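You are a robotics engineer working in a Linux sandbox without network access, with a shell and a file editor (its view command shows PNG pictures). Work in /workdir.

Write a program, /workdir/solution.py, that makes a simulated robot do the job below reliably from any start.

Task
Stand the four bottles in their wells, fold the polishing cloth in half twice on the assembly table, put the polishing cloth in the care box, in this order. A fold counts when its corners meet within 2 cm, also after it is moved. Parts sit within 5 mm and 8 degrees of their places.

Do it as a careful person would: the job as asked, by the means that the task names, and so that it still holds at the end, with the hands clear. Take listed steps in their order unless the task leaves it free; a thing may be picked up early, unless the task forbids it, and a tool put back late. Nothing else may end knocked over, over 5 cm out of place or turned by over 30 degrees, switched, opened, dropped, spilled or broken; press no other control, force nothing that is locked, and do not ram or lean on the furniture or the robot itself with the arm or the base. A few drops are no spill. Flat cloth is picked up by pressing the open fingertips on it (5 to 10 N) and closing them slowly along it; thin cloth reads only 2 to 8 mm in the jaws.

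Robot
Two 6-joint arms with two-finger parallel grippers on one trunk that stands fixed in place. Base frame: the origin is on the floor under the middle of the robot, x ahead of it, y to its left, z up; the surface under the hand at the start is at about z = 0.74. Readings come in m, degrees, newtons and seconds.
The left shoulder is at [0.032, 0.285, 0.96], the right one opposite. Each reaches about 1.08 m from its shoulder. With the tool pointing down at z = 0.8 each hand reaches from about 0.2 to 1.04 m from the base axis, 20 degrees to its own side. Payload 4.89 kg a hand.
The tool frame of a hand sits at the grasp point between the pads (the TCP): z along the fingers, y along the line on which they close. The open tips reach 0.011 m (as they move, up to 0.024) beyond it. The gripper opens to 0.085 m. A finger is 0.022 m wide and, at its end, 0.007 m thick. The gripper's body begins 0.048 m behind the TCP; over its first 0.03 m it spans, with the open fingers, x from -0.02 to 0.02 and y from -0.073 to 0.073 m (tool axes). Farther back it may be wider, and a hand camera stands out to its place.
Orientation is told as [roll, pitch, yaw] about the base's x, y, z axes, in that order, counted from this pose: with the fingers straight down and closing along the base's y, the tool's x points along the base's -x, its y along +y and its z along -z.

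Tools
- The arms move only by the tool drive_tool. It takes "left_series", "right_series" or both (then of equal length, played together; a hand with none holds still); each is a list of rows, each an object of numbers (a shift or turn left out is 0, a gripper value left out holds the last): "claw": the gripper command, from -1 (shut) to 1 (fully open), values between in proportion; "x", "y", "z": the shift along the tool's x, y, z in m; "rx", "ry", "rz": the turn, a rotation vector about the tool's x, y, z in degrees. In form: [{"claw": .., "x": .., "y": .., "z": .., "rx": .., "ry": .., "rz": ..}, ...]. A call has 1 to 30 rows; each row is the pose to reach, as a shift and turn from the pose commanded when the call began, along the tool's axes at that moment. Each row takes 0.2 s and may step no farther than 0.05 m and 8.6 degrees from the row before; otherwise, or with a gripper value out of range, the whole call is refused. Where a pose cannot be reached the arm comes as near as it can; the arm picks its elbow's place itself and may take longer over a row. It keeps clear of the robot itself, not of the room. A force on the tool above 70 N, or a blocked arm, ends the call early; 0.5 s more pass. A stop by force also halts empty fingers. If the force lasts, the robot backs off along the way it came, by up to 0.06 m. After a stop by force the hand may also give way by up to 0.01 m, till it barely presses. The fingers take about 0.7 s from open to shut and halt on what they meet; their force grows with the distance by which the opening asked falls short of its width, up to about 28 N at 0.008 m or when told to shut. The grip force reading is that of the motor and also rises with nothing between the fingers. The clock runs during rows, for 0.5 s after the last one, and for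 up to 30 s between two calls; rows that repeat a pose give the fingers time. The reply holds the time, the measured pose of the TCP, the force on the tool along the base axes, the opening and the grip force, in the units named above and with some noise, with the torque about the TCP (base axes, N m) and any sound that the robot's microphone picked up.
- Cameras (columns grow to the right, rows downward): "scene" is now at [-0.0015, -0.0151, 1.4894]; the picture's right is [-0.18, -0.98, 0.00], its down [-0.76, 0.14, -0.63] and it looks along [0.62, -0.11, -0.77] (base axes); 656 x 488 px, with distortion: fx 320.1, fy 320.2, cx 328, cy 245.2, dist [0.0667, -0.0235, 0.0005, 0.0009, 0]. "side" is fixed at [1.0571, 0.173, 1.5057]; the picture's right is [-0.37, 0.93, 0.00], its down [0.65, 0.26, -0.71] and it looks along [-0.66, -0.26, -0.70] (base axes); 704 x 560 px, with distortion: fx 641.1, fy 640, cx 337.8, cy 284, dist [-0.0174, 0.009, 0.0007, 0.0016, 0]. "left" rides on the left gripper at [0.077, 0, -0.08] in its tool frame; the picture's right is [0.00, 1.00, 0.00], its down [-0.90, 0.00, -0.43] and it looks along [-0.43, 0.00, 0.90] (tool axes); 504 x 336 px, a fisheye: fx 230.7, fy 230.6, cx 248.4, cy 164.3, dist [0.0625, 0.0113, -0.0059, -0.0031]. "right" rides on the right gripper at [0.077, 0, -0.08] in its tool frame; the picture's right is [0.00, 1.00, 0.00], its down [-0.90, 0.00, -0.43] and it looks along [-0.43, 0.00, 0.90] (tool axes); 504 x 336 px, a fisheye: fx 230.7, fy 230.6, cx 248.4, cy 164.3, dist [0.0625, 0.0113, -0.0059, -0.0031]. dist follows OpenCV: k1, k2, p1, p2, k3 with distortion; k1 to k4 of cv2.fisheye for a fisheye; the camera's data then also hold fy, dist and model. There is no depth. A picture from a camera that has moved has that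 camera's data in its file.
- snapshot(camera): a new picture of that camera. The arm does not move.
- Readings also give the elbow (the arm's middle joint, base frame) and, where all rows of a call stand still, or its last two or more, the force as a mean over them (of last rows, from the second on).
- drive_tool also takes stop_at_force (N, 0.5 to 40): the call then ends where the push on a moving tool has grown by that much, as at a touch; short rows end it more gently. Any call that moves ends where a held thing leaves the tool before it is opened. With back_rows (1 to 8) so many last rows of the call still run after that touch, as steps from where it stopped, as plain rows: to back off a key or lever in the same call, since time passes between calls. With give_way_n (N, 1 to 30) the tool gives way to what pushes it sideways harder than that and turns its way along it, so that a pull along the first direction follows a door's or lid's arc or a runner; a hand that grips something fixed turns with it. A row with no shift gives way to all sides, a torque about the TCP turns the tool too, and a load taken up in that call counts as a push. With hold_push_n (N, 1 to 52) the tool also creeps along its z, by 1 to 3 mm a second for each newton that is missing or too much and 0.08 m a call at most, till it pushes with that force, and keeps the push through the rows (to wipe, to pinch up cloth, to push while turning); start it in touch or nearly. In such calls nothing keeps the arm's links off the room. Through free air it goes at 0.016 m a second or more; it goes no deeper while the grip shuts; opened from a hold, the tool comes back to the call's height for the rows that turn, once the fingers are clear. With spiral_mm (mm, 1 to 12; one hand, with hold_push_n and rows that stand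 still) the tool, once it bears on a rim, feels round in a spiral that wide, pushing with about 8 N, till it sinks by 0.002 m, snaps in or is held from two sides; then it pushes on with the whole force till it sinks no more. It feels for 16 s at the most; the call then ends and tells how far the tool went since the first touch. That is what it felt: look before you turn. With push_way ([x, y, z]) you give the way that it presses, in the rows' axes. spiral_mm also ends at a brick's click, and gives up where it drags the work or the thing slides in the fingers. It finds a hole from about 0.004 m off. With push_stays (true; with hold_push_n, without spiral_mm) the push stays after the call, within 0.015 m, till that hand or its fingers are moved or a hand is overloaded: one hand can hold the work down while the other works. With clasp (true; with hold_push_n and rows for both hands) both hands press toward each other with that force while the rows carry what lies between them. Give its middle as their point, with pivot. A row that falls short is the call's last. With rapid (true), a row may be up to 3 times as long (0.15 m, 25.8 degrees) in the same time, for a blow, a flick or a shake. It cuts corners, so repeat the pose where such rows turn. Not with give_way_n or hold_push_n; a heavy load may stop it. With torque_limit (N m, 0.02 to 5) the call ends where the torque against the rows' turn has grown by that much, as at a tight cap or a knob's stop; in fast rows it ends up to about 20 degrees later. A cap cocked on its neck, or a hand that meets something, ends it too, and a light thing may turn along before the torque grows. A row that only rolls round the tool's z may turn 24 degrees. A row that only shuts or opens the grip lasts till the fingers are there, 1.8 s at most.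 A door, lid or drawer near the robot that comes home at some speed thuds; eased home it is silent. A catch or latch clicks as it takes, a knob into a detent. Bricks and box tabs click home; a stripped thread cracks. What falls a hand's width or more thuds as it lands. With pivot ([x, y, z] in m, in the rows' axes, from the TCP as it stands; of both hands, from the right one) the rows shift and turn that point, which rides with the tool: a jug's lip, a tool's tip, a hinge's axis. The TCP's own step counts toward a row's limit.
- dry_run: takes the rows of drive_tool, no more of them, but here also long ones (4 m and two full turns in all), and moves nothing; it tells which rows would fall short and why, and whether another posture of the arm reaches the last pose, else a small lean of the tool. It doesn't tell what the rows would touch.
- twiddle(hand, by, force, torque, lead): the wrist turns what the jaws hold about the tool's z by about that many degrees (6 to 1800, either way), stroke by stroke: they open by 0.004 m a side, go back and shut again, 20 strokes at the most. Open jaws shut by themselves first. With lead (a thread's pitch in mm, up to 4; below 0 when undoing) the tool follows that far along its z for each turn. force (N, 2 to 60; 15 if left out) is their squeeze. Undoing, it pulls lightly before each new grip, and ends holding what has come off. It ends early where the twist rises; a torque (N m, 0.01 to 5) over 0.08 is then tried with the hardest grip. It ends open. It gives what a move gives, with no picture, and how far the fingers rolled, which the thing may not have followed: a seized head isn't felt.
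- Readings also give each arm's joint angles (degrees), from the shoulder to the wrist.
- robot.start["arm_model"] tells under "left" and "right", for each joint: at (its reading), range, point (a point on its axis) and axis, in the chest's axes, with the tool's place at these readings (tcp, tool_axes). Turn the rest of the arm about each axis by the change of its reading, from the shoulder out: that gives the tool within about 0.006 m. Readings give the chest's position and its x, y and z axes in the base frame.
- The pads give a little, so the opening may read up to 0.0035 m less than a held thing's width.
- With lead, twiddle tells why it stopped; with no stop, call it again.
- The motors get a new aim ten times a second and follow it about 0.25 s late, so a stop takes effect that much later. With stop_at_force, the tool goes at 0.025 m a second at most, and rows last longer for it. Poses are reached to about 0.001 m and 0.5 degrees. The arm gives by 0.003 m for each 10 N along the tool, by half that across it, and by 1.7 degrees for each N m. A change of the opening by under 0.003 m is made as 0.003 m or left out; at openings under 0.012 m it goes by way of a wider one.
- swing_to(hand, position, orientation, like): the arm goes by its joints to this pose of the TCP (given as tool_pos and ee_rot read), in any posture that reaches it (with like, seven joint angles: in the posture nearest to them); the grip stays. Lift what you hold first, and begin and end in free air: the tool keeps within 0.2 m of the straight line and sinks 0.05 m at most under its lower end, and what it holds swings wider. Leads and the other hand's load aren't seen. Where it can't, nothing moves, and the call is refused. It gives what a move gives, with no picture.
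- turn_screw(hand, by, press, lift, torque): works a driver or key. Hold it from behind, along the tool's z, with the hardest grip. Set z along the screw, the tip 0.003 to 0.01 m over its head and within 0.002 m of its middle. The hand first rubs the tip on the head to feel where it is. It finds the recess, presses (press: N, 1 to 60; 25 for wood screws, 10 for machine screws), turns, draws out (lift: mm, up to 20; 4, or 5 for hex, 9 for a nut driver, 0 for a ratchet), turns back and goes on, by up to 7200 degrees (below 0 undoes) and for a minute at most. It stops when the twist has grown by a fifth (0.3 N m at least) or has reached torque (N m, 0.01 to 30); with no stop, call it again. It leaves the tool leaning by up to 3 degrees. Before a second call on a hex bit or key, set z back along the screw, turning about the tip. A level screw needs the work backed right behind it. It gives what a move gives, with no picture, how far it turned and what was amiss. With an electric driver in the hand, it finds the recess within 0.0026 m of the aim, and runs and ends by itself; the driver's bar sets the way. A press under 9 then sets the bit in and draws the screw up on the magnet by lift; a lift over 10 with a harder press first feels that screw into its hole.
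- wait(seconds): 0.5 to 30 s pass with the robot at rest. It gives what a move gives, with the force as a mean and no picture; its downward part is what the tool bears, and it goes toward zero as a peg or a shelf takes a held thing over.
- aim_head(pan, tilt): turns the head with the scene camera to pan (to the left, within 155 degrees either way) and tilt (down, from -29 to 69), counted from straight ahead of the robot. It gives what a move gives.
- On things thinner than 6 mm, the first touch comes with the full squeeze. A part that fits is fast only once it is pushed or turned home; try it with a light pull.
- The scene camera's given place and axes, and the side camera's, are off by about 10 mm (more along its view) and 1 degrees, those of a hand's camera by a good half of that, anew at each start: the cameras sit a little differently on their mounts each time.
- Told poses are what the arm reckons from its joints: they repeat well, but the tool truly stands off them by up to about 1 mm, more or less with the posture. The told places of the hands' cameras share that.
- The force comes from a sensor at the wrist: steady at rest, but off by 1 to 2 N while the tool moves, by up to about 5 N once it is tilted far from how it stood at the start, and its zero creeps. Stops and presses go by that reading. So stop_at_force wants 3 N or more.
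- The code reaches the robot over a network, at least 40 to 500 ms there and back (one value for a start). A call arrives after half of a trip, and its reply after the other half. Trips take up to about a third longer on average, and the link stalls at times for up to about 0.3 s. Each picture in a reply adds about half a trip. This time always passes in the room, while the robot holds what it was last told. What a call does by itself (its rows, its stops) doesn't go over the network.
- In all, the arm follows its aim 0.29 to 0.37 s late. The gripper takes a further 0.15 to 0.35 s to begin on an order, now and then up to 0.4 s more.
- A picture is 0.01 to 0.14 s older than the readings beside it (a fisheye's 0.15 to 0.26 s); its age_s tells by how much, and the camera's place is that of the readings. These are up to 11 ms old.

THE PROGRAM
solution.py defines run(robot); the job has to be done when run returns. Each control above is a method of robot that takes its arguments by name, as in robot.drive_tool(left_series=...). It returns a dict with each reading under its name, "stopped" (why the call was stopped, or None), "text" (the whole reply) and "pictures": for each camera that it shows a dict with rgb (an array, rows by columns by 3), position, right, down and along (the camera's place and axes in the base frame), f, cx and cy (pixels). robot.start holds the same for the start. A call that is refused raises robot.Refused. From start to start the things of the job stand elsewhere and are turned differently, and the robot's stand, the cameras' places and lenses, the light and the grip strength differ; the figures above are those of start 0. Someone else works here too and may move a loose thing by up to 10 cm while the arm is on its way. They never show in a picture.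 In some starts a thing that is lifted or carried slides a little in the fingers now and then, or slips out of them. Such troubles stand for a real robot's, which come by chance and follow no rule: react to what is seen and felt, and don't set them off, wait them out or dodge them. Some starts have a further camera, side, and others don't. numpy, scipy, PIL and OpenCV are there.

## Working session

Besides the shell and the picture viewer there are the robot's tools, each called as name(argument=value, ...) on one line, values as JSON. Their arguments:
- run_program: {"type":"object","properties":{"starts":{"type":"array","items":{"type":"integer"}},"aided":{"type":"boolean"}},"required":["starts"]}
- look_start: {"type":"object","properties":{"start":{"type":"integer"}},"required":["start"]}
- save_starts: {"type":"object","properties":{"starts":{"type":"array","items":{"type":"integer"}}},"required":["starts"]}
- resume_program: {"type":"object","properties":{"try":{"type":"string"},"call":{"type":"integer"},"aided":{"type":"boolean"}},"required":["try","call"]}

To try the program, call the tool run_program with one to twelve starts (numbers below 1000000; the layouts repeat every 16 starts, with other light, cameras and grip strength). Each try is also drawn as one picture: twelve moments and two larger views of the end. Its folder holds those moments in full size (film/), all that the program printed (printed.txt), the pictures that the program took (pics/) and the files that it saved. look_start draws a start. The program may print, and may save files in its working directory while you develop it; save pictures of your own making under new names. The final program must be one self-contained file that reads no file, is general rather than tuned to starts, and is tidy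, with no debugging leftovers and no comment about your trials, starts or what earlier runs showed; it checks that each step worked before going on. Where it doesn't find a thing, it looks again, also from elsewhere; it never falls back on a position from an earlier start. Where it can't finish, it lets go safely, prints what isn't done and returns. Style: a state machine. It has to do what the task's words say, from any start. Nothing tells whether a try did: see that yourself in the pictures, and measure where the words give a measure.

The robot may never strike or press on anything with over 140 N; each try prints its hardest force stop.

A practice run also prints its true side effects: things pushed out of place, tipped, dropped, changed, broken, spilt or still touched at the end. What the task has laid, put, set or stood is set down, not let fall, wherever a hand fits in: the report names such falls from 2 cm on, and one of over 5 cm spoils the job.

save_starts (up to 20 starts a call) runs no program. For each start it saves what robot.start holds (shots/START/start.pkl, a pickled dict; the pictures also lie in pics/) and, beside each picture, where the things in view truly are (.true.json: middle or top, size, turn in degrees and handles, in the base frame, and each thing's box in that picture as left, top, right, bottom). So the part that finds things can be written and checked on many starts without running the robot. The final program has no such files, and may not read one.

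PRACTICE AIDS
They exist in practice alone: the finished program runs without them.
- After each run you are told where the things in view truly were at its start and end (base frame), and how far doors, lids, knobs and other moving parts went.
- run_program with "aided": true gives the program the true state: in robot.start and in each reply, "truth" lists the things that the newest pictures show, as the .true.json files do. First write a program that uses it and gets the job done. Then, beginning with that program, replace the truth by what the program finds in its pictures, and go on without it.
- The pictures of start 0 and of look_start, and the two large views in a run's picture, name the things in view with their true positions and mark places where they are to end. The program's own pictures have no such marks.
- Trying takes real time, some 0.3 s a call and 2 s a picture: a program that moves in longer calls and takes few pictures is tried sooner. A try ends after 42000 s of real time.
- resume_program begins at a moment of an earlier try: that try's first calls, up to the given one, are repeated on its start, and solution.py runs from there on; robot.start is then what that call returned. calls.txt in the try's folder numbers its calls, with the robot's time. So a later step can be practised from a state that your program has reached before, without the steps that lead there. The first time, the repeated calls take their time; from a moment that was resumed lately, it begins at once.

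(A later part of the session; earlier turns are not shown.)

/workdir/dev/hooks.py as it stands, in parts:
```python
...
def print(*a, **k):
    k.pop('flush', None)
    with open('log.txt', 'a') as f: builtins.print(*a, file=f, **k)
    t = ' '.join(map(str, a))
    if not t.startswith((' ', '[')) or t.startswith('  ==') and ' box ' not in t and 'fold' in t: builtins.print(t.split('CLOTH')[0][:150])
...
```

run_program(starts=[224,225,226,227,228,229,234,235,236,237,238,239])

```text
start 224: the program ran to its end; ended at 288 s after 155 calls; force stops 0; side effects: none; picture: runs/090_start224/film.png
truly, at the start (base frame, m): sealer bottle middle [0.554, -0.173, 0.806], turned 78.0 degrees; cleaner bottle middle [0.687, -0.127, 0.814], turned -17.0 degrees; polish bottle middle [0.613, -0.171, 0.799], turned -77.0 degrees; filler bottle middle [0.471, -0.179, 0.793], turned 16.0 degrees; polishing cloth middle [0.538, 0.115, 0.765], its own corners [[0.608, 0.18, 0.744], [0.549, 0.093, 0.742], [0.456, 0.205, 0.744], [0.628, 0.05, 0.751]], 20% lying open; assembly table top [0.76, -0.14, 0.74], turned -90.0 degrees; care box top [0.534, -0.335, 0.756], turned -90.0 degrees; care box middle [0.57, -0.335, 0.774], turned -90.0 degrees; care kit board middle [0.57, -0.28, 0.746], turned -90.0 degrees; purple t-shirt middle [0.737, -0.708, 0.784], its own corners (two of the hem, then the upper outer ends) [[0.745, -0.802, 0.743], [0.719, -0.698, 0.742], [0.866, -0.789, 0.752], [0.678, -0.777, 0.741]], the middle of its top edge [0.769, -0.598, 0.745], 12% lying open
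truly, at the end (base frame, m): sealer bottle middle [0.686, -0.251, 0.81], turned 114.0 degrees; cleaner bottle middle [0.687, -0.313, 0.818], turned -12.0 degrees; polish bottle middle [0.687, -0.37, 0.803], turned -88.0 degrees; filler bottle middle [0.687, -0.42, 0.797], turned 26.0 degrees; polishing cloth middle [0.543, -0.31, 0.769], its own corners [[0.479, -0.229, 0.778], [0.476, -0.235, 0.759], [0.472, -0.225, 0.761], [0.48, -0.233, 0.771]], 27% lying open; assembly table top [0.76, -0.14, 0.74], turned -90.0 degrees; care box top [0.534, -0.335, 0.756], turned -90.0 degrees; care box middle [0.57, -0.335, 0.774], turned -90.0 degrees; care kit board middle [0.57, -0.28, 0.746], turned -90.0 degrees
Done.

start 225: the program ran to its end; ended at 387 s after 178 calls; force stops 0; side effects: none; picture: runs/090_start225/film.png
truly, at the start (base frame, m): sealer bottle middle [0.524, -0.165, 0.761], turned 179.0 degrees; cleaner bottle middle [0.713, -0.323, 0.814], turned 178.0 degrees; polish bottle middle [0.617, -0.257, 0.799], turned -32.0 degrees; filler bottle middle [0.737, -0.208, 0.754], turned 178.0 degrees; polishing cloth middle [0.565, -0.058, 0.765], its own corners [[0.62, 0.021, 0.744], [0.581, -0.077, 0.742], [0.466, 0.012, 0.744], [0.667, -0.101, 0.751]], 21% lying open; assembly table top [0.81, -0.29, 0.74], turned -90.0 degrees; care box top [0.584, -0.485, 0.756], turned -90.0 degrees; care kit board middle [0.62, -0.43, 0.746], turned -90.0 degrees; care box middle [0.62, -0.485, 0.774], turned -90.0 degrees
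truly, at the end (base frame, m): sealer bottle middle [0.736, -0.402, 0.81], turned -164.0 degrees; cleaner bottle middle [0.737, -0.462, 0.818], turned -162.0 degrees; polish bottle middle [0.736, -0.521, 0.803], turned -32.0 degrees; filler bottle middle [0.736, -0.57, 0.797], turned 68.0 degrees; polishing cloth middle [0.598, -0.452, 0.769], its own corners [[0.53, -0.376, 0.781], [0.531, -0.375, 0.759], [0.533, -0.375, 0.765], [0.536, -0.375, 0.774]], 25% lying open; assembly table top [0.81, -0.29, 0.74], turned -90.0 degrees; care box top [0.584, -0.485, 0.756], turned -90.0 degrees; care kit board middle [0.62, -0.43, 0.746], turned -90.0 degrees; care box middle [0.62, -0.485, 0.774], turned -90.0 degrees
Done.

start 226: the program ran to its end; ended at 398 s after 213 calls; force stops 0; side effects: none; picture: runs/090_start226/film.png
truly, at the start (base frame, m): sealer bottle middle [0.532, -0.128, 0.806], turned 107.0 degrees; cleaner bottle middle [0.801, -0.075, 0.814], turned 165.0 degrees; polish bottle middle [0.609, -0.058, 0.799], turned -115.0 degrees; filler bottle middle [0.521, -0.061, 0.793], turned 83.0 degrees; polishing cloth middle [0.725, 0.173, 0.765], its own corners [[0.806, 0.222, 0.744], [0.731, 0.148, 0.742], [0.662, 0.277, 0.744], [0.8, 0.091, 0.751]], 21% lying open; assembly table top [0.86, -0.09, 0.74], turned -90.0 degrees; care box top [0.634, -0.285, 0.756], turned -90.0 degrees; care box middle [0.67, -0.285, 0.774], turned -90.0 degrees; care kit board middle [0.67, -0.23, 0.746], turned -90.0 degrees
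truly, at the end (base frame, m): sealer bottle middle [0.787, -0.203, 0.81], turned 116.0 degrees; cleaner bottle middle [0.786, -0.262, 0.818], turned 176.0 degrees; polish bottle middle [0.787, -0.32, 0.803], turned -124.0 degrees; filler bottle middle [0.786, -0.371, 0.797], turned 82.0 degrees; polishing cloth middle [0.647, -0.255, 0.77], its own corners [[0.572, -0.175, 0.767], [0.591, -0.176, 0.764], [0.588, -0.176, 0.759], [0.574, -0.175, 0.78]], 27% lying open; assembly table top [0.86, -0.09, 0.74], turned -90.0 degrees; care box top [0.634, -0.285, 0.756], turned -90.0 degrees; care box middle [0.67, -0.285, 0.774], turned -90.0 degrees; care kit board middle [0.67, -0.23, 0.746], turned -90.0 degrees
insert_bottle: stopped in row 7 (right hand): the held thing left the tool; the commanded pose is now the measured one
spread_cloth: a tip of the cloth was missed
Done.

start 227: the program ran to its end; ended at 380 s after 202 calls; force stops 0; side effects: none; picture: runs/090_start227/film.png
truly, at the start (base frame, m): sealer bottle middle [0.524, -0.226, 0.806], turned -12.0 degrees; cleaner bottle middle [0.93, -0.192, 0.765], turned -91.0 degrees; polish bottle middle [0.69, -0.176, 0.799], turned 175.0 degrees; filler bottle middle [0.545, -0.106, 0.754], turned -176.0 degrees; polishing cloth middle [0.75, 0.028, 0.765], its own corners [[0.809, 0.103, 0.744], [0.765, 0.008, 0.742], [0.655, 0.104, 0.744], [0.849, -0.022, 0.751]], 21% lying open; assembly table top [0.86, -0.19, 0.74], turned -90.0 degrees; care box top [0.634, -0.385, 0.756], turned -90.0 degrees; care kit board middle [0.67, -0.33, 0.746], turned -90.0 degrees; care box middle [0.67, -0.385, 0.774], turned -90.0 degrees
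truly, at the end (base frame, m): sealer bottle middle [0.787, -0.302, 0.81], turned -2.0 degrees; cleaner bottle middle [0.787, -0.361, 0.818], turned -162.0 degrees; polish bottle middle [0.788, -0.42, 0.803], turned 135.0 degrees; filler bottle middle [0.787, -0.469, 0.797], turned -171.0 degrees; polishing cloth middle [0.648, -0.351, 0.769], its own corners [[0.577, -0.275, 0.78], [0.584, -0.275, 0.759], [0.588, -0.276, 0.764], [0.583, -0.275, 0.774]], 26% lying open; assembly table top [0.86, -0.19, 0.74], turned -90.0 degrees; care box top [0.634, -0.384, 0.756], turned -90.0 degrees; care kit board middle [0.67, -0.33, 0.746], turned -90.0 degrees; care box middle [0.67, -0.384, 0.774], turned -90.0 degrees
Done.

start 228: the program ran to its end; ended at 507 s after 220 calls; force stops 0; side effects: none; picture: runs/090_start228/film.png
truly, at the start (base frame, m): sealer bottle middle [0.609, 0.035, 0.761], turned 179.0 degrees; cleaner bottle middle [0.823, -0.061, 0.765], turned -88.0 degrees; polish bottle middle [0.451, 0.014, 0.757], turned -3.0 degrees; filler bottle middle [0.504, -0.008, 0.754], turned 0.0 degrees; polishing cloth middle [0.617, 0.173, 0.765], its own corners [[0.682, 0.243, 0.744], [0.631, 0.151, 0.742], [0.529, 0.255, 0.744], [0.712, 0.115, 0.751]], 21% lying open; assembly table top [0.76, -0.09, 0.74], turned -90.0 degrees; care box top [0.534, -0.285, 0.756], turned -90.0 degrees; care box middle [0.57, -0.285, 0.774], turned -90.0 degrees; care kit board middle [0.57, -0.23, 0.746], turned -90.0 degrees
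truly, at the end (base frame, m): sealer bottle middle [0.686, -0.203, 0.81], turned 114.0 degrees; cleaner bottle middle [0.686, -0.262, 0.818], turned -124.0 degrees; polish bottle middle [0.688, -0.32, 0.803], turned -8.0 degrees; filler bottle middle [0.685, -0.37, 0.797], turned 4.0 degrees; polishing cloth middle [0.551, -0.256, 0.769], its own corners [[0.493, -0.176, 0.787], [0.494, -0.176, 0.759], [0.494, -0.175, 0.764], [0.501, -0.175, 0.778]], 26% lying open; assembly table top [0.76, -0.09, 0.74], turned -90.0 degrees; care box top [0.534, -0.285, 0.756], turned -90.0 degrees; care box middle [0.57, -0.285, 0.774], turned -90.0 degrees; care kit board middle [0.57, -0.23, 0.746], turned -90.0 degrees
Done.

start 229: the program ran to its end; ended at 294 s after 154 calls; force stops 0; side effects: none; picture: runs/090_start229/film.png
truly, at the start (base frame, m): sealer bottle middle [0.434, -0.258, 0.806], turned 2.0 degrees; cleaner bottle middle [0.578, -0.313, 0.814], turned 144.0 degrees; polish bottle middle [0.372, -0.281, 0.799], turned -151.0 degrees; filler bottle middle [0.444, -0.324, 0.793], turned 63.0 degrees; polishing cloth middle [0.466, -0.031, 0.765], its own corners [[0.543, 0.027, 0.744], [0.476, -0.054, 0.742], [0.394, 0.066, 0.744], [0.55, -0.104, 0.751]], 20% lying open; assembly table top [0.66, -0.29, 0.74], turned -90.0 degrees; care box top [0.434, -0.485, 0.756], turned -90.0 degrees; care box middle [0.47, -0.485, 0.774], turned -90.0 degrees; care kit board middle [0.47, -0.43, 0.746], turned -90.0 degrees
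truly, at the end (base frame, m): sealer bottle middle [0.586, -0.404, 0.81], turned 33.0 degrees; cleaner bottle middle [0.587, -0.462, 0.818], turned 164.0 degrees; polish bottle middle [0.586, -0.522, 0.803], turned -151.0 degrees; filler bottle middle [0.587, -0.57, 0.797], turned 93.0 degrees; polishing cloth middle [0.446, -0.452, 0.769], its own corners [[0.373, -0.376, 0.778], [0.38, -0.379, 0.759], [0.375, -0.375, 0.765], [0.375, -0.375, 0.771]], 25% lying open; assembly table top [0.66, -0.29, 0.74], turned -90.0 degrees; care box top [0.434, -0.485, 0.756], turned -90.0 degrees; care box middle [0.47, -0.485, 0.774], turned -90.0 degrees; care kit board middle [0.47, -0.43, 0.746], turned -90.0 degrees
Done.

start 234: the program ran to its end; ended at 413 s after 194 calls; force stops 0; side effects: none; picture: runs/090_start234/film.png
truly, at the start (base frame, m): sealer bottle middle [0.49, -0.268, 0.806], turned -116.0 degrees; cleaner bottle middle [0.829, -0.2, 0.765], turned -88.0 degrees; polish bottle middle [0.561, -0.127, 0.757], turned -1.0 degrees; filler bottle middle [0.434, -0.159, 0.754], turned 180.0 degrees; polishing cloth middle [0.625, -0.009, 0.765], its own corners [[0.7, 0.051, 0.744], [0.635, -0.032, 0.742], [0.55, 0.086, 0.744], [0.711, -0.079, 0.751]], 21% lying open; assembly table top [0.76, -0.24, 0.74], turned -90.0 degrees; care box top [0.534, -0.435, 0.756], turned -90.0 degrees; care box middle [0.57, -0.435, 0.774], turned -90.0 degrees; care kit board middle [0.57, -0.38, 0.746], turned -90.0 degrees; purple t-shirt middle [0.737, -0.808, 0.784], its own corners (two of the hem, then the upper outer ends) [[0.745, -0.902, 0.743], [0.719, -0.798, 0.742], [0.866, -0.889, 0.752], [0.678, -0.877, 0.741]], the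 middle of its top edge [0.769, -0.698, 0.745], 12% lying open
truly, at the end (base frame, m): sealer bottle middle [0.686, -0.352, 0.81], turned -86.0 degrees; cleaner bottle middle [0.686, -0.411, 0.818], turned -143.0 degrees; polish bottle middle [0.687, -0.47, 0.803], turned -58.0 degrees; filler bottle middle [0.687, -0.519, 0.797], turned 98.0 degrees; polishing cloth middle [0.542, -0.403, 0.769], its own corners [[0.469, -0.33, 0.779], [0.473, -0.331, 0.759], [0.467, -0.325, 0.764], [0.472, -0.325, 0.77]], 26% lying open; assembly table top [0.76, -0.24, 0.74], turned -90.0 degrees; care box top [0.534, -0.435, 0.756], turned -90.0 degrees; care kit board middle [0.57, -0.38, 0.746], turned -90.0 degrees; care box middle [0.57, -0.435, 0.774], turned -90.0 degrees
Done.

start 235: the program ran to its end; ended at 348 s after 178 calls; force stops 0; side effects: none; picture: runs/090_start235/film.png
truly, at the start (base frame, m): sealer bottle middle [0.676, -0.107, 0.806], turned 94.0 degrees; cleaner bottle middle [0.567, 0.052, 0.765], turned 178.0 degrees; polish bottle middle [0.401, 0.009, 0.757], turned 0.0 degrees; filler bottle middle [0.563, -0.137, 0.793], turned 61.0 degrees; polishing cloth middle [0.539, 0.174, 0.765], its own corners [[0.616, 0.23, 0.744], [0.548, 0.15, 0.742], [0.468, 0.272, 0.744], [0.622, 0.099, 0.751]], 21% lying open; assembly table top [0.71, -0.09, 0.74], turned -90.0 degrees; care box top [0.484, -0.285, 0.756], turned -90.0 degrees; care box middle [0.52, -0.285, 0.774], turned -90.0 degrees; care kit board middle [0.52, -0.23, 0.746], turned -90.0 degrees
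truly, at the end (base frame, m): sealer bottle middle [0.638, -0.202, 0.81], turned 104.0 degrees; cleaner bottle middle [0.638, -0.262, 0.818], turned 103.0 degrees; polish bottle middle [0.637, -0.321, 0.803], turned -87.0 degrees; filler bottle middle [0.636, -0.37, 0.797], turned 70.0 degrees; polishing cloth middle [0.495, -0.257, 0.769], its own corners [[0.431, -0.177, 0.782], [0.431, -0.176, 0.759], [0.428, -0.175, 0.765], [0.431, -0.175, 0.771]], 26% lying open; assembly table top [0.71, -0.09, 0.74], turned -90.0 degrees; care box top [0.484, -0.285, 0.756], turned -90.0 degrees; care box middle [0.52, -0.285, 0.774], turned -90.0 degrees; care kit board middle [0.52, -0.23, 0.746], turned -90.0 degrees; purple t-shirt middle [0.687, -0.658, 0.784], its own corners (two of the hem, then the upper outer ends) [[0.695, -0.752, 0.743], [0.669, -0.648, 0.742], [0.816, -0.739, 0.752], [0.628, -0.727, 0.741]], the middle of its top edge [0.719, -0.548, 0.745], 12% lying open
Done.

start 236: the program ran to its end; ended at 457 s after 197 calls; force stops 0; side effects: none; picture: runs/090_start236/film.png
truly, at the start (base frame, m): sealer bottle middle [0.409, -0.124, 0.761], turned -167.0 degrees; cleaner bottle middle [0.4, -0.264, 0.814], turned 177.0 degrees; polish bottle middle [0.585, -0.231, 0.799], turned 86.0 degrees; filler bottle middle [0.378, -0.157, 0.754], turned 15.0 degrees; polishing cloth middle [0.534, -0.053, 0.764], its own corners [[0.563, 0.038, 0.745], [0.555, -0.068, 0.742], [0.414, -0.011, 0.743], [0.644, -0.068, 0.751]], 22% lying open; assembly table top [0.71, -0.24, 0.74], turned -90.0 degrees; care box top [0.484, -0.435, 0.756], turned -90.0 degrees; care box middle [0.52, -0.435, 0.774], turned -90.0 degrees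; care kit board middle [0.52, -0.38, 0.746], turned -90.0 degrees; purple t-shirt middle [0.687, -0.808, 0.784], its own corners (two of the hem, then the upper outer ends) [[0.695, -0.902, 0.743], [0.669, -0.798, 0.742], [0.816, -0.889, 0.752], [0.628, -0.877, 0.741]], the middle of its top edge [0.719, -0.698, 0.745], 12% lying open
truly, at the end (base frame, m): sealer bottle middle [0.636, -0.351, 0.81], turned 107.0 degrees; cleaner bottle middle [0.636, -0.411, 0.818], turned -163.0 degrees; polish bottle middle [0.637, -0.469, 0.803], turned 86.0 degrees; filler bottle middle [0.637, -0.519, 0.797], turned -124.0 degrees; polishing cloth middle [0.492, -0.401, 0.769], its own corners [[0.425, -0.325, 0.779], [0.421, -0.325, 0.759], [0.425, -0.326, 0.765], [0.423, -0.325, 0.77]], 25% lying open; assembly table top [0.71, -0.24, 0.74], turned -90.0 degrees; care box top [0.484, -0.435, 0.756], turned -90.0 degrees; care box middle [0.52, -0.435, 0.774], turned -90.0 degrees; care kit board middle [0.52, -0.38, 0.746], turned -90.0 degrees
Done.

start 237: the program ran to its end; ended at 403 s after 181 calls; force stops 0; side effects: none; picture: runs/090_start237/film.png
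truly, at the start (base frame, m): sealer bottle middle [0.4, -0.296, 0.806], turned 2.0 degrees; cleaner bottle middle [0.661, -0.161, 0.765], turned -3.0 degrees; polish bottle middle [0.492, -0.302, 0.799], turned 136.0 degrees; filler bottle middle [0.313, -0.322, 0.793], turned -9.0 degrees; polishing cloth middle [0.465, -0.036, 0.765], its own corners [[0.541, 0.023, 0.744], [0.475, -0.059, 0.742], [0.391, 0.06, 0.744], [0.55, -0.108, 0.751]], 20% lying open; assembly table top [0.66, -0.29, 0.74], turned -90.0 degrees; care box top [0.434, -0.485, 0.756], turned -90.0 degrees; care box middle [0.47, -0.485, 0.774], turned -90.0 degrees; care kit board middle [0.47, -0.43, 0.746], turned -90.0 degrees
truly, at the end (base frame, m): sealer bottle middle [0.587, -0.402, 0.81], turned 32.0 degrees; cleaner bottle middle [0.587, -0.462, 0.818], turned -99.0 degrees; polish bottle middle [0.586, -0.521, 0.803], turned 106.0 degrees; filler bottle middle [0.586, -0.57, 0.797], turned 21.0 degrees; polishing cloth middle [0.441, -0.453, 0.769], its own corners [[0.374, -0.38, 0.778], [0.376, -0.379, 0.759], [0.365, -0.376, 0.763], [0.374, -0.375, 0.772]], 26% lying open; assembly table top [0.66, -0.29, 0.74], turned -90.0 degrees; care box top [0.434, -0.485, 0.756], turned -90.0 degrees; care box middle [0.47, -0.485, 0.774], turned -90.0 degrees; care kit board middle [0.47, -0.43, 0.746], turned -90.0 degrees
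Done.

start 238: the program ran to its end; ended at 381 s after 180 calls; force stops 0; side effects: none; picture: runs/090_start238/film.png
truly, at the start (base frame, m): sealer bottle middle [0.426, -0.113, 0.806], turned 90.0 degrees; cleaner bottle middle [0.623, -0.083, 0.814], turned 169.0 degrees; polish bottle middle [0.554, 0.018, 0.757], turned -179.0 degrees; filler bottle middle [0.487, -0.004, 0.754], turned -179.0 degrees; polishing cloth middle [0.577, 0.168, 0.765], its own corners [[0.631, 0.247, 0.744], [0.593, 0.149, 0.742], [0.478, 0.238, 0.744], [0.679, 0.125, 0.751]], 21% lying open; assembly table top [0.71, -0.09, 0.74], turned -90.0 degrees; care box top [0.484, -0.285, 0.756], turned -90.0 degrees; care box middle [0.52, -0.285, 0.774], turned -90.0 degrees; care kit board middle [0.52, -0.23, 0.746], turned -90.0 degrees
truly, at the end (base frame, m): sealer bottle middle [0.636, -0.203, 0.81], turned 90.0 degrees; cleaner bottle middle [0.637, -0.262, 0.818], turned -180.0 degrees; polish bottle middle [0.637, -0.319, 0.803], turned 26.0 degrees; filler bottle middle [0.635, -0.37, 0.797], turned 36.0 degrees; polishing cloth middle [0.494, -0.252, 0.77], its own corners [[0.429, -0.175, 0.784], [0.434, -0.183, 0.759], [0.421, -0.175, 0.763], [0.425, -0.175, 0.77]], 26% lying open; assembly table top [0.71, -0.09, 0.74], turned -90.0 degrees; care box top [0.484, -0.285, 0.756], turned -90.0 degrees; care box middle [0.52, -0.285, 0.774], turned -90.0 degrees; care kit board middle [0.52, -0.23, 0.746], turned -90.0 degrees; purple t-shirt middle [0.687, -0.658, 0.784], its own corners (two of the hem, then the upper outer ends) [[0.695, -0.752, 0.743], [0.669, -0.648, 0.742], [0.816, -0.739, 0.752], [0.628, -0.727, 0.741]],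 the middle of its top edge [0.719, -0.548, 0.745], 12% lying open
Done.

start 239: the program ran to its end; ended at 420 s after 199 calls; force stops 0; side effects: none; picture: runs/090_start239/film.png
truly, at the start (base frame, m): sealer bottle middle [0.593, -0.069, 0.761], turned -179.0 degrees; cleaner bottle middle [0.702, -0.196, 0.814], turned 83.0 degrees; polish bottle middle [0.519, -0.084, 0.757], turned 180.0 degrees; filler bottle middle [0.464, -0.177, 0.793], turned -70.0 degrees; polishing cloth middle [0.622, 0.039, 0.765], its own corners [[0.706, 0.086, 0.744], [0.629, 0.014, 0.742], [0.563, 0.144, 0.744], [0.696, -0.045, 0.751]], 21% lying open; assembly table top [0.76, -0.19, 0.74], turned -90.0 degrees; care box top [0.534, -0.385, 0.756], turned -90.0 degrees; care box middle [0.57, -0.385, 0.774], turned -90.0 degrees; care kit board middle [0.57, -0.33, 0.746], turned -90.0 degrees; purple t-shirt middle [0.737, -0.758, 0.784], its own corners (two of the hem, then the upper outer ends) [[0.745, -0.852, 0.743], [0.719, -0.748, 0.742], [0.866, -0.839, 0.752], [0.678, -0.827, 0.741]], the middle of its top edge [0.769, -0.648, 0.745], 12% lying open
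truly, at the end (base frame, m): sealer bottle middle [0.687, -0.303, 0.81], turned 108.0 degrees; cleaner bottle middle [0.687, -0.362, 0.818], turned 94.0 degrees; polish bottle middle [0.688, -0.419, 0.803], turned 153.0 degrees; filler bottle middle [0.687, -0.47, 0.797], turned -60.0 degrees; polishing cloth middle [0.542, -0.359, 0.769], its own corners [[0.473, -0.279, 0.778], [0.481, -0.282, 0.759], [0.482, -0.275, 0.763], [0.479, -0.276, 0.769]], 27% lying open; assembly table top [0.76, -0.19, 0.74], turned -90.0 degrees; care box top [0.534, -0.385, 0.756], turned -90.0 degrees; care box middle [0.57, -0.385, 0.774], turned -90.0 degrees; care kit board middle [0.57, -0.33, 0.746], turned -90.0 degrees
insert_bottle: stopped in row 10 (right hand): the held thing left the tool; the commanded pose is now the measured one
Done.
```

```bash
cd /workdir; cp solution.py dev/sol_v10.py; python3 - <<'E'
import glob,re
ab=dict(spread_cloth='S',smooth_cloth='m',drag_cloth='D',first_fold='1',second_fold='2',stow_cloth='B',slide_cloth='l',square_cloth='q',recover='R')
for f in sorted(glob.glob('/workdir/runs/0[78]*/log.txt')):
    t=open(f).read()
    st=re.findall(r'^\[.*?\] (\w+)',t,re.M)
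    if 'find_cloth' not in st: continue
    seq=''.join(ab.get(s,'') for s in st[st.index('find_cloth'):])
    if seq.count('S')<2: continue
    g=lambda k:([re.sub(r'\s+',' ',x).replace('.','').replace('[ ','[') for x in re.findall(r'== %s (.*?max \d+)'%k,t)] or [''])[-1]
    if g('fold2'): print(f.split('/')[-2][:3],f.split('/')[-2][9:],seq[-8:],'|',g('fold1'),'|',g('fold2'),'|',g('box'))
E
```

```text
072 61 DSDS12Bq | c3-c0 [2 -1 14] c2-c1 [-1 6 8] max 6 | c1-c0 [1 -17 18] c2-c0 [6 1 14] c3-c0 [0 -1 6] max 19 | c1-c0 [3 -6 19] c2-c0 [9 0 15] c3-c0 [7 0 6] max 9
076 105 RSDS12Bq | c0-c1 [-6 2 10] c3-c2 [-8 5 9] max 9 | c2-c1 [-7 -20 22] c3-c1 [-13 -6 15] c0-c1 [-7 1 7] max 21 | c2-c1 [-12 -10 23] c3-c1 [-11 0 14] c0-c1 [-4 1 6] max 16
076 54 RDSS12Bq | c1-c0 [4 8 15] c2-c3 [-14 19 4] max 24 | c3-c0 [3 -6 17] c2-c0 [-4 -8 10] c1-c0 [1 8 7] max 17 | c3-c0 [1 0 21] c2-c0 [-6 -1 13] c1-c0 [7 0 8] max 13
077 112 SSS12 | c1-c2 [3 5 11] c0-c3 [-7 13 7] max 15 | c3-c2 [1 -3 23] c0-c2 [-11 -1 10] c1-c2 [2 5 4] max 14 | 
077 118 SSSSS12 | c1-c2 [10 9 12] c0-c3 [-17 17 4] max 24 | c3-c2 [10 -3 26] c0-c2 [-14 -5 9] c1-c2 [9 10 5] max 27 | 
077 120 SSSSSS12 | c1-c2 [6 9 8] c0-c3 [-10 10 4] max 14 | c3-c2 [11 6 24] c0-c2 [-7 7 19] c1-c2 [6 9 3] max 18 | 
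078 112 SSmSm12 | c1-c2 [4 7 7] c0-c3 [-18 15 2] max 23 | c3-c2 [9 -1 22] c0-c2 [-15 0 11] c1-c2 [3 8 5] max 24 | 
078 114 SSmSm12 | c1-c2 [7 7 8] c0-c3 [-16 15 5] max 22 | c3-c2 [12 -2 21] c0-c2 [-8 -1 8] c1-c2 [6 8 4] max 20 | 
078 117 SRSmSm12 | c1-c2 [3 9 10] c0-c3 [-15 12 5] max 19 | c3-c2 [14 5 23] c0-c2 [-6 3 13] c1-c2 [2 9 6] max 20 | 
078 120 SSmSm12 | c1-c2 [-8 3 10] c0-c3 [-9 7 5] max 11 | c3-c2 [4 -5 21] c0-c2 [-9 -1 11] c1-c2 [-8 3 5] max 14 | 
078 128 SSmmSm12 | c0-c1 [-9 -4 6] c3-c2 [-4 10 11] max 11 | c2-c1 [-4 -22 18] c3-c1 [-3 -16 9] c0-c1 [-9 -3 6] max 22 | 
078 133 SSmSm12 | c1-c2 [1 4 6] c0-c3 [-11 11 5] max 16 | c3-c2 [8 -6 24] c0-c2 [-7 -3 14] c1-c2 [1 5 5] max 15 | 
078 136 SSmSm12 | c1-c2 [9 1 13] c0-c3 [0 13 12] max 13 | c3-c2 [2 -9 23] c0-c2 [2 -5 12] c1-c2 [6 3 5] max 13 | 
079 144 SSSm12Bq | c0-c3 [4 -1 6] c1-c2 [-3 8 9] max 9 | c2-c3 [2 -1 20] c1-c3 [0 9 11] c0-c3 [4 -1 6] max 11 | c2-c3 [0 -7 30] c1-c3 [1 3 12] c0-c3 [2 4 6] max 11
079 146 SSS12Bq | c1-c2 [2 -3 18] c0-c3 [-15 14 6] max 21 | c3-c2 [7 -9 23] c0-c2 [-8 -7 15] c1-c2 [-2 0 6] max 15 | c3-c2 [7 0 32] c0-c2 [-3 0 16] c1-c2 [2 0 7] max 10
079 149 SSm12Bq | c1-c2 [3 2 6] c0-c3 [-9 21 12] max 23 | c3-c2 [1 -1 27] c0-c2 [-8 -1 8] c1-c2 [3 2 5] max 11 | c3-c2 [2 3 36] c0-c2 [-11 2 10] c1-c2 [6 3 3] max 17
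079 160 SSm12Bq | c1-c2 [-1 5 5] c0-c3 [-14 18 10] max 23 | c3-c2 [12 1 25] c0-c2 [-4 1 10] c1-c2 [-1 5 5] max 16 | c3-c2 [4 4 25] c0-c2 [-7 8 10] c1-c2 [-1 4 5] max 12
079 162 SSm12Bq | c2-c1 [-1 0 6] c3-c0 [3 9 6] max 9 | c0-c1 [-4 -5 19] c3-c1 [1 2 17] c2-c1 [-1 1 6] max 9 | c3-c1 [4 5 18] c0-c1 [-24 5 14] c2-c1 [2 5 4] max 28
079 165 SSm12Bq | c1-c2 [-1 0 6] c0-c3 [-8 9 15] max 12 | c3-c2 [2 3 27] c0-c2 [-12 11 8] c1-c2 [-1 2 5] max 16 | c3-c2 [3 13 22] c0-c2 [-9 18 4] c1-c2 [3 11 3] max 20
079 168 mSmm12Bq | c1-c2 [-11 -1 14] c0-c3 [-9 9 6] max 13 | c3-c2 [3 -2 23] c0-c2 [-14 -3 12] c1-c2 [-13 0 6] max 17 | c3-c2 [22 -10 42] c0-c2 [-8 -8 31] c1-c2 [-1 -1 21] max 30
080 174 m1Sm12Bq | c0-c1 [10 -3 16] c3-c2 [0 11 13] max 11 | c2-c1 [-2 -8 17] c3-c1 [4 3 11] c0-c1 [9 -2 6] max 13 | c2-c1 [-13 12 12] c3-c1 [4 12 9] c0-c1 [9 3 5] max 24
081 183 1DSm12Bq | c2-c3 [-7 -1 5] c1-c0 [6 2 6] max 7 | c0-c3 [-12 -16 19] c1-c3 [0 -1 14] c2-c3 [-7 -1 4] max 20 | c0-c3 [-7 -11 20] c1-c3 [9 6 15] c2-c3 [-5 5 5] max 23
```

View /workdir/runs/090_start226/film.png

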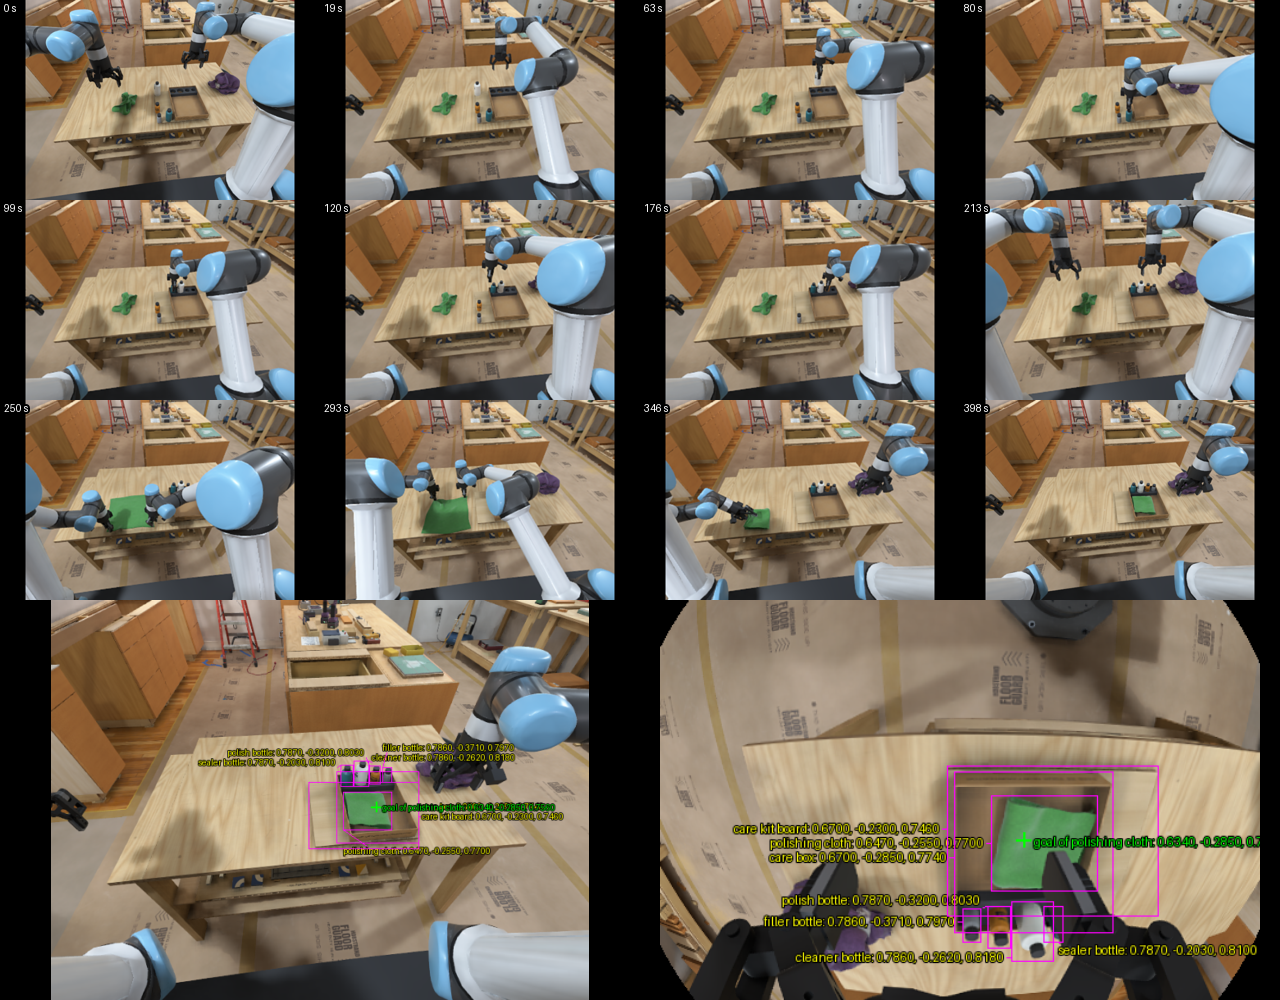

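```bash
cd /workdir; cmp solution.py dev/sol_v10.py && echo same_as_v10; wc -l solution.py; python3 -m py_compile solution.py && echo compiles; grep -nE "open\(|pickle|imread|imwrite|np\.load|np\.save|truth|\.json|os\.|sys\." solution.py | head -20; echo ---; grep -nE "^import|^from" solution.py; echo ---; grep -niE "#.*(start [0-9]|trial|tried|run [0-9]|earlier|debug)" solution.py | head; ls runs | tail -14
```

```text
same_as_v10
2395 solution.py
compiles
---
6:import collections
7:import functools
8:import math
10:import cv2
11:import numpy as np
12:from scipy import ndimage
13:from scipy.optimize import least_squares
14:from scipy.spatial.transform import Rotation
---
089_start222
089_start223
090_start224
090_start225
090_start226
090_start227
090_start228
090_start229
090_start234
090_start235
090_start236
090_start237
090_start238
090_start239
```

```bash
cd /workdir/runs; ls 090_start226; for d in 090_*; do echo "== $d"; cat $d/printed.txt | tail -12; done
```

```text
calls.txt
film
film.png
pics
printed.txt
solution.py
== 090_start224
Done.
== 090_start225
Done.
== 090_start226
insert_bottle: stopped in row 7 (right hand): the held thing left the tool; the commanded pose is now the measured one
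spread_cloth: a tip of the cloth was missed
Done.
== 090_start227
Done.
== 090_start228
Done.
== 090_start229
Done.
== 090_start234
Done.
== 090_start235
Done.
== 090_start236
Done.
== 090_start237
Done.
== 090_start238
Done.
== 090_start239
insert_bottle: stopped in row 10 (right hand): the held thing left the tool; the commanded pose is now the measured one
Done.
```

```bash
cd /workdir; sed -n 1,40p solution.py; echo ...; tail -120 solution.py
```

```text
"""Stand four bottles in their wells, fold the polishing cloth twice and lay it in the care box.

The job is a state machine (see Job and run at the end). Everything is found in the pictures of the two hand cameras.
Lengths are in metres and angles in degrees; a pose is a position and a frame, whose columns are the tool's axes.
"""
import collections
import functools
import math

import cv2
import numpy as np
from scipy import ndimage
from scipy.optimize import least_squares
from scipy.spatial.transform import Rotation

TABLE = 0.74
UP = np.array([0.0, 0.0, 1.0])
TOOL_DOWN = np.diag([-1.0, 1.0, -1.0])
OPEN = 0.085


# ---------------------------------------------------------------- geometry

def unit(v):
    v = np.asarray(v, float)
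    return v / max(np.linalg.norm(v), 1e-12)


def at(xy, z):
    return np.array([xy[0], xy[1], z], float)


def heading(degrees):
    return np.array([math.cos(math.radians(degrees)), math.sin(math.radians(degrees)), 0.0])


def bearing(v):
    return math.degrees(math.atan2(v[1], v[0]))


...
        size = np.array(cv2.minAreaRect(self.outline.ring[:, :2].astype(np.float32))[1])
        return (room.box.outside(self.outline.ring).max() < 0.012 and np.abs(size - CLOTH / 2).max() < 0.028
                and self.outline.area > 0.85 * size.prod())

    def square_cloth(self):
        """Slide the cloth's loose corners gently against the box's wall and a little along it, to even them."""
        rig, box = self.rig, self.room.box
        if not self.lies_in_box(self.look_into_box()):
            return self.inspect_cloth
        ring = box.local(self.outline.ring)
        left = ring[ring[:, 0] < ring[:, 0].min() + 0.05, 1].max()
        near = ring[ring[:, 1] > left - 0.05, 0].min()
        start, end = (box.point(near + 0.04, y, BOX_FLOOR) for y in (left - 0.035, BOX_HALF_WIDTH - 0.026))
        onward = end + 0.016 * box.axes[:, 0] - 0.001 * box.axes[:, 1]
        tips = [spot + z * UP for spot, z in ((start, 0.05), (start, 0.015), (end, 0.015),
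                                              (end, 0.0165), (onward, 0.0165), (onward, 0.05))]
        for lean in (0, 10, 20):
            frame = turn(box.axes[:, 1], lean) @ down_frame(-box.axes[:, 0])
            poses = [(tip - tip_reach(0.0) * frame[:, 2], frame) for tip in tips]
            if all(RIGHT.reaches(*pose) for pose in poses):
                self.glide({RIGHT: poses[0]}, 0.0)
                rig.go({RIGHT: poses[1:3]}, step=0.008, pause=3)
                rig.go({RIGHT: poses[3:5]}, step=0.004, pause=2)
                rig.go({RIGHT: poses[5:]})
                break
        return self.check_result

    def check_result(self):
        """See that the cloth lies folded within the box, and the bottles still stand in their wells."""
        shot = self.look_into_box()
        self.stowed = self.lies_in_box(shot)
        if not self.bottles_stand(shot):
            return self.choose_bottle
        return self.finish if self.stowed else self.inspect_cloth


class Job(ClothStates):
    """The whole state machine. Each state does one step and gives the next state."""

    def recover(self):
        """Free the hands after a step went wrong, and look at things again."""
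        self.free_hands()
        if self.room.box is None:
            return self.calibrate
        return self.find_cloth if all(map(self.placed, KINDS)) and not self.stowed else self.survey

    def free_hands(self):
        """Set down what is held, and take both hands up."""
        rig = self.rig
        rig.rest()
        if self.held is not None and rig.width(RIGHT) > 0.015:
            self.put_bottle_back()
        self.held = None
        if self.pinching:
            self.put_cloth_down()
        for arm in SIDES:
            position, frame = rig.told[arm]
            if position[2] < CRUISE:
                high = at(position, CRUISE + 0.06)
                upright = arm.rolled(high, -UP, np.clip(arm.roll(position, frame), -160, 160))
                rig.move({arm: [(position + 0.06 * UP, frame), within_reach(arm, high, upright)]})

    def put_bottle_back(self):
        """Return the held bottle to where it was taken or, if there is no way there, set it down where it is."""
        rig, (position, frame) = self.rig, self.grasp.pose
        try:
            if (np.linalg.norm((rig.told[RIGHT][0] - position)[:2]) > 0.01
                    or angle_between_frames(rig.told[RIGHT][1], frame) > 5):
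                rig.go({RIGHT: [rig.shifted(RIGHT, 0.04 * UP)]})
                self.travel(RIGHT, (position + (MOST_SLIDE + 0.025) * UP, frame))
        except Trouble:
            position, frame = at(rig.told[RIGHT][0], TABLE + 0.025), rig.told[RIGHT][1]
        if rig.width(RIGHT) > 0.015:
            rig.move({RIGHT: [(position - 0.004 * UP, frame)]}, step=0.005, stop_at_force=4)
            rig.grip({RIGHT: self.grasp.width})

    def put_cloth_down(self):
        """Lower the hands that still hold the cloth onto what lies beneath them, and open them."""
        rig, room = self.rig, self.room
        ways = {}
        for arm in self.pinching:
            position, frame = rig.told[arm]
            if rig.width(arm) > 0.0012 and position[2] > TABLE + 0.05:
                if room.box.outside(position) < 0.08 or not room.at(ndimage.minimum_filter(room.table, 33), position):
                    position = at(folding_place(room) + 0.09 * SIDES[arm], max(position[2], CRUISE))
                    rig.move({arm: [(at(rig.told[arm][0], position[2]), frame), (position, frame)]})
                ways[arm] = [(at(position, TABLE + 0.05), frame)]
        if ways:
            rig.move(ways, step=0.02)
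        rig.grip({arm: 0.04 for arm in self.pinching}, lift=0.004)
        self.pinching = []

    def finish(self):
        """Leave the hands empty and clear of the table, and tell what is not done."""
        rig = self.rig
        for _ in range(3):
            try:
                self.free_hands()
                rig.go({arm: [within_reach(arm, at(rig.told[arm][0], 1.05), rig.told[arm][1]), pose]
                        for arm, pose in PARK.items()})
                break
            except self.mishaps as trouble:
                print(f"finish: {trouble}")
        undone = [f"the {kind.name} bottle is not in its well" for kind in KINDS if not self.placed(kind)]
        if not self.stowed:
            undone += ["the cloth is not folded twice"] * (self.folds < 2) + ["the cloth is not in the care box"]
        print("Not done: " + "; ".join(undone) if undone else "Done.")


def run(robot):
    job = Job(robot)
    state, steps, troubles = job.calibrate, 0, 0
    while state != job.finish and steps < MOST_STEPS and troubles < MOST_TROUBLES:
        steps += 1
        try:
            state = state()
        except job.mishaps as trouble:
            print(f"{state.__name__}: {trouble}")
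            state, troubles = job.recover, troubles + 1
    job.finish()
```

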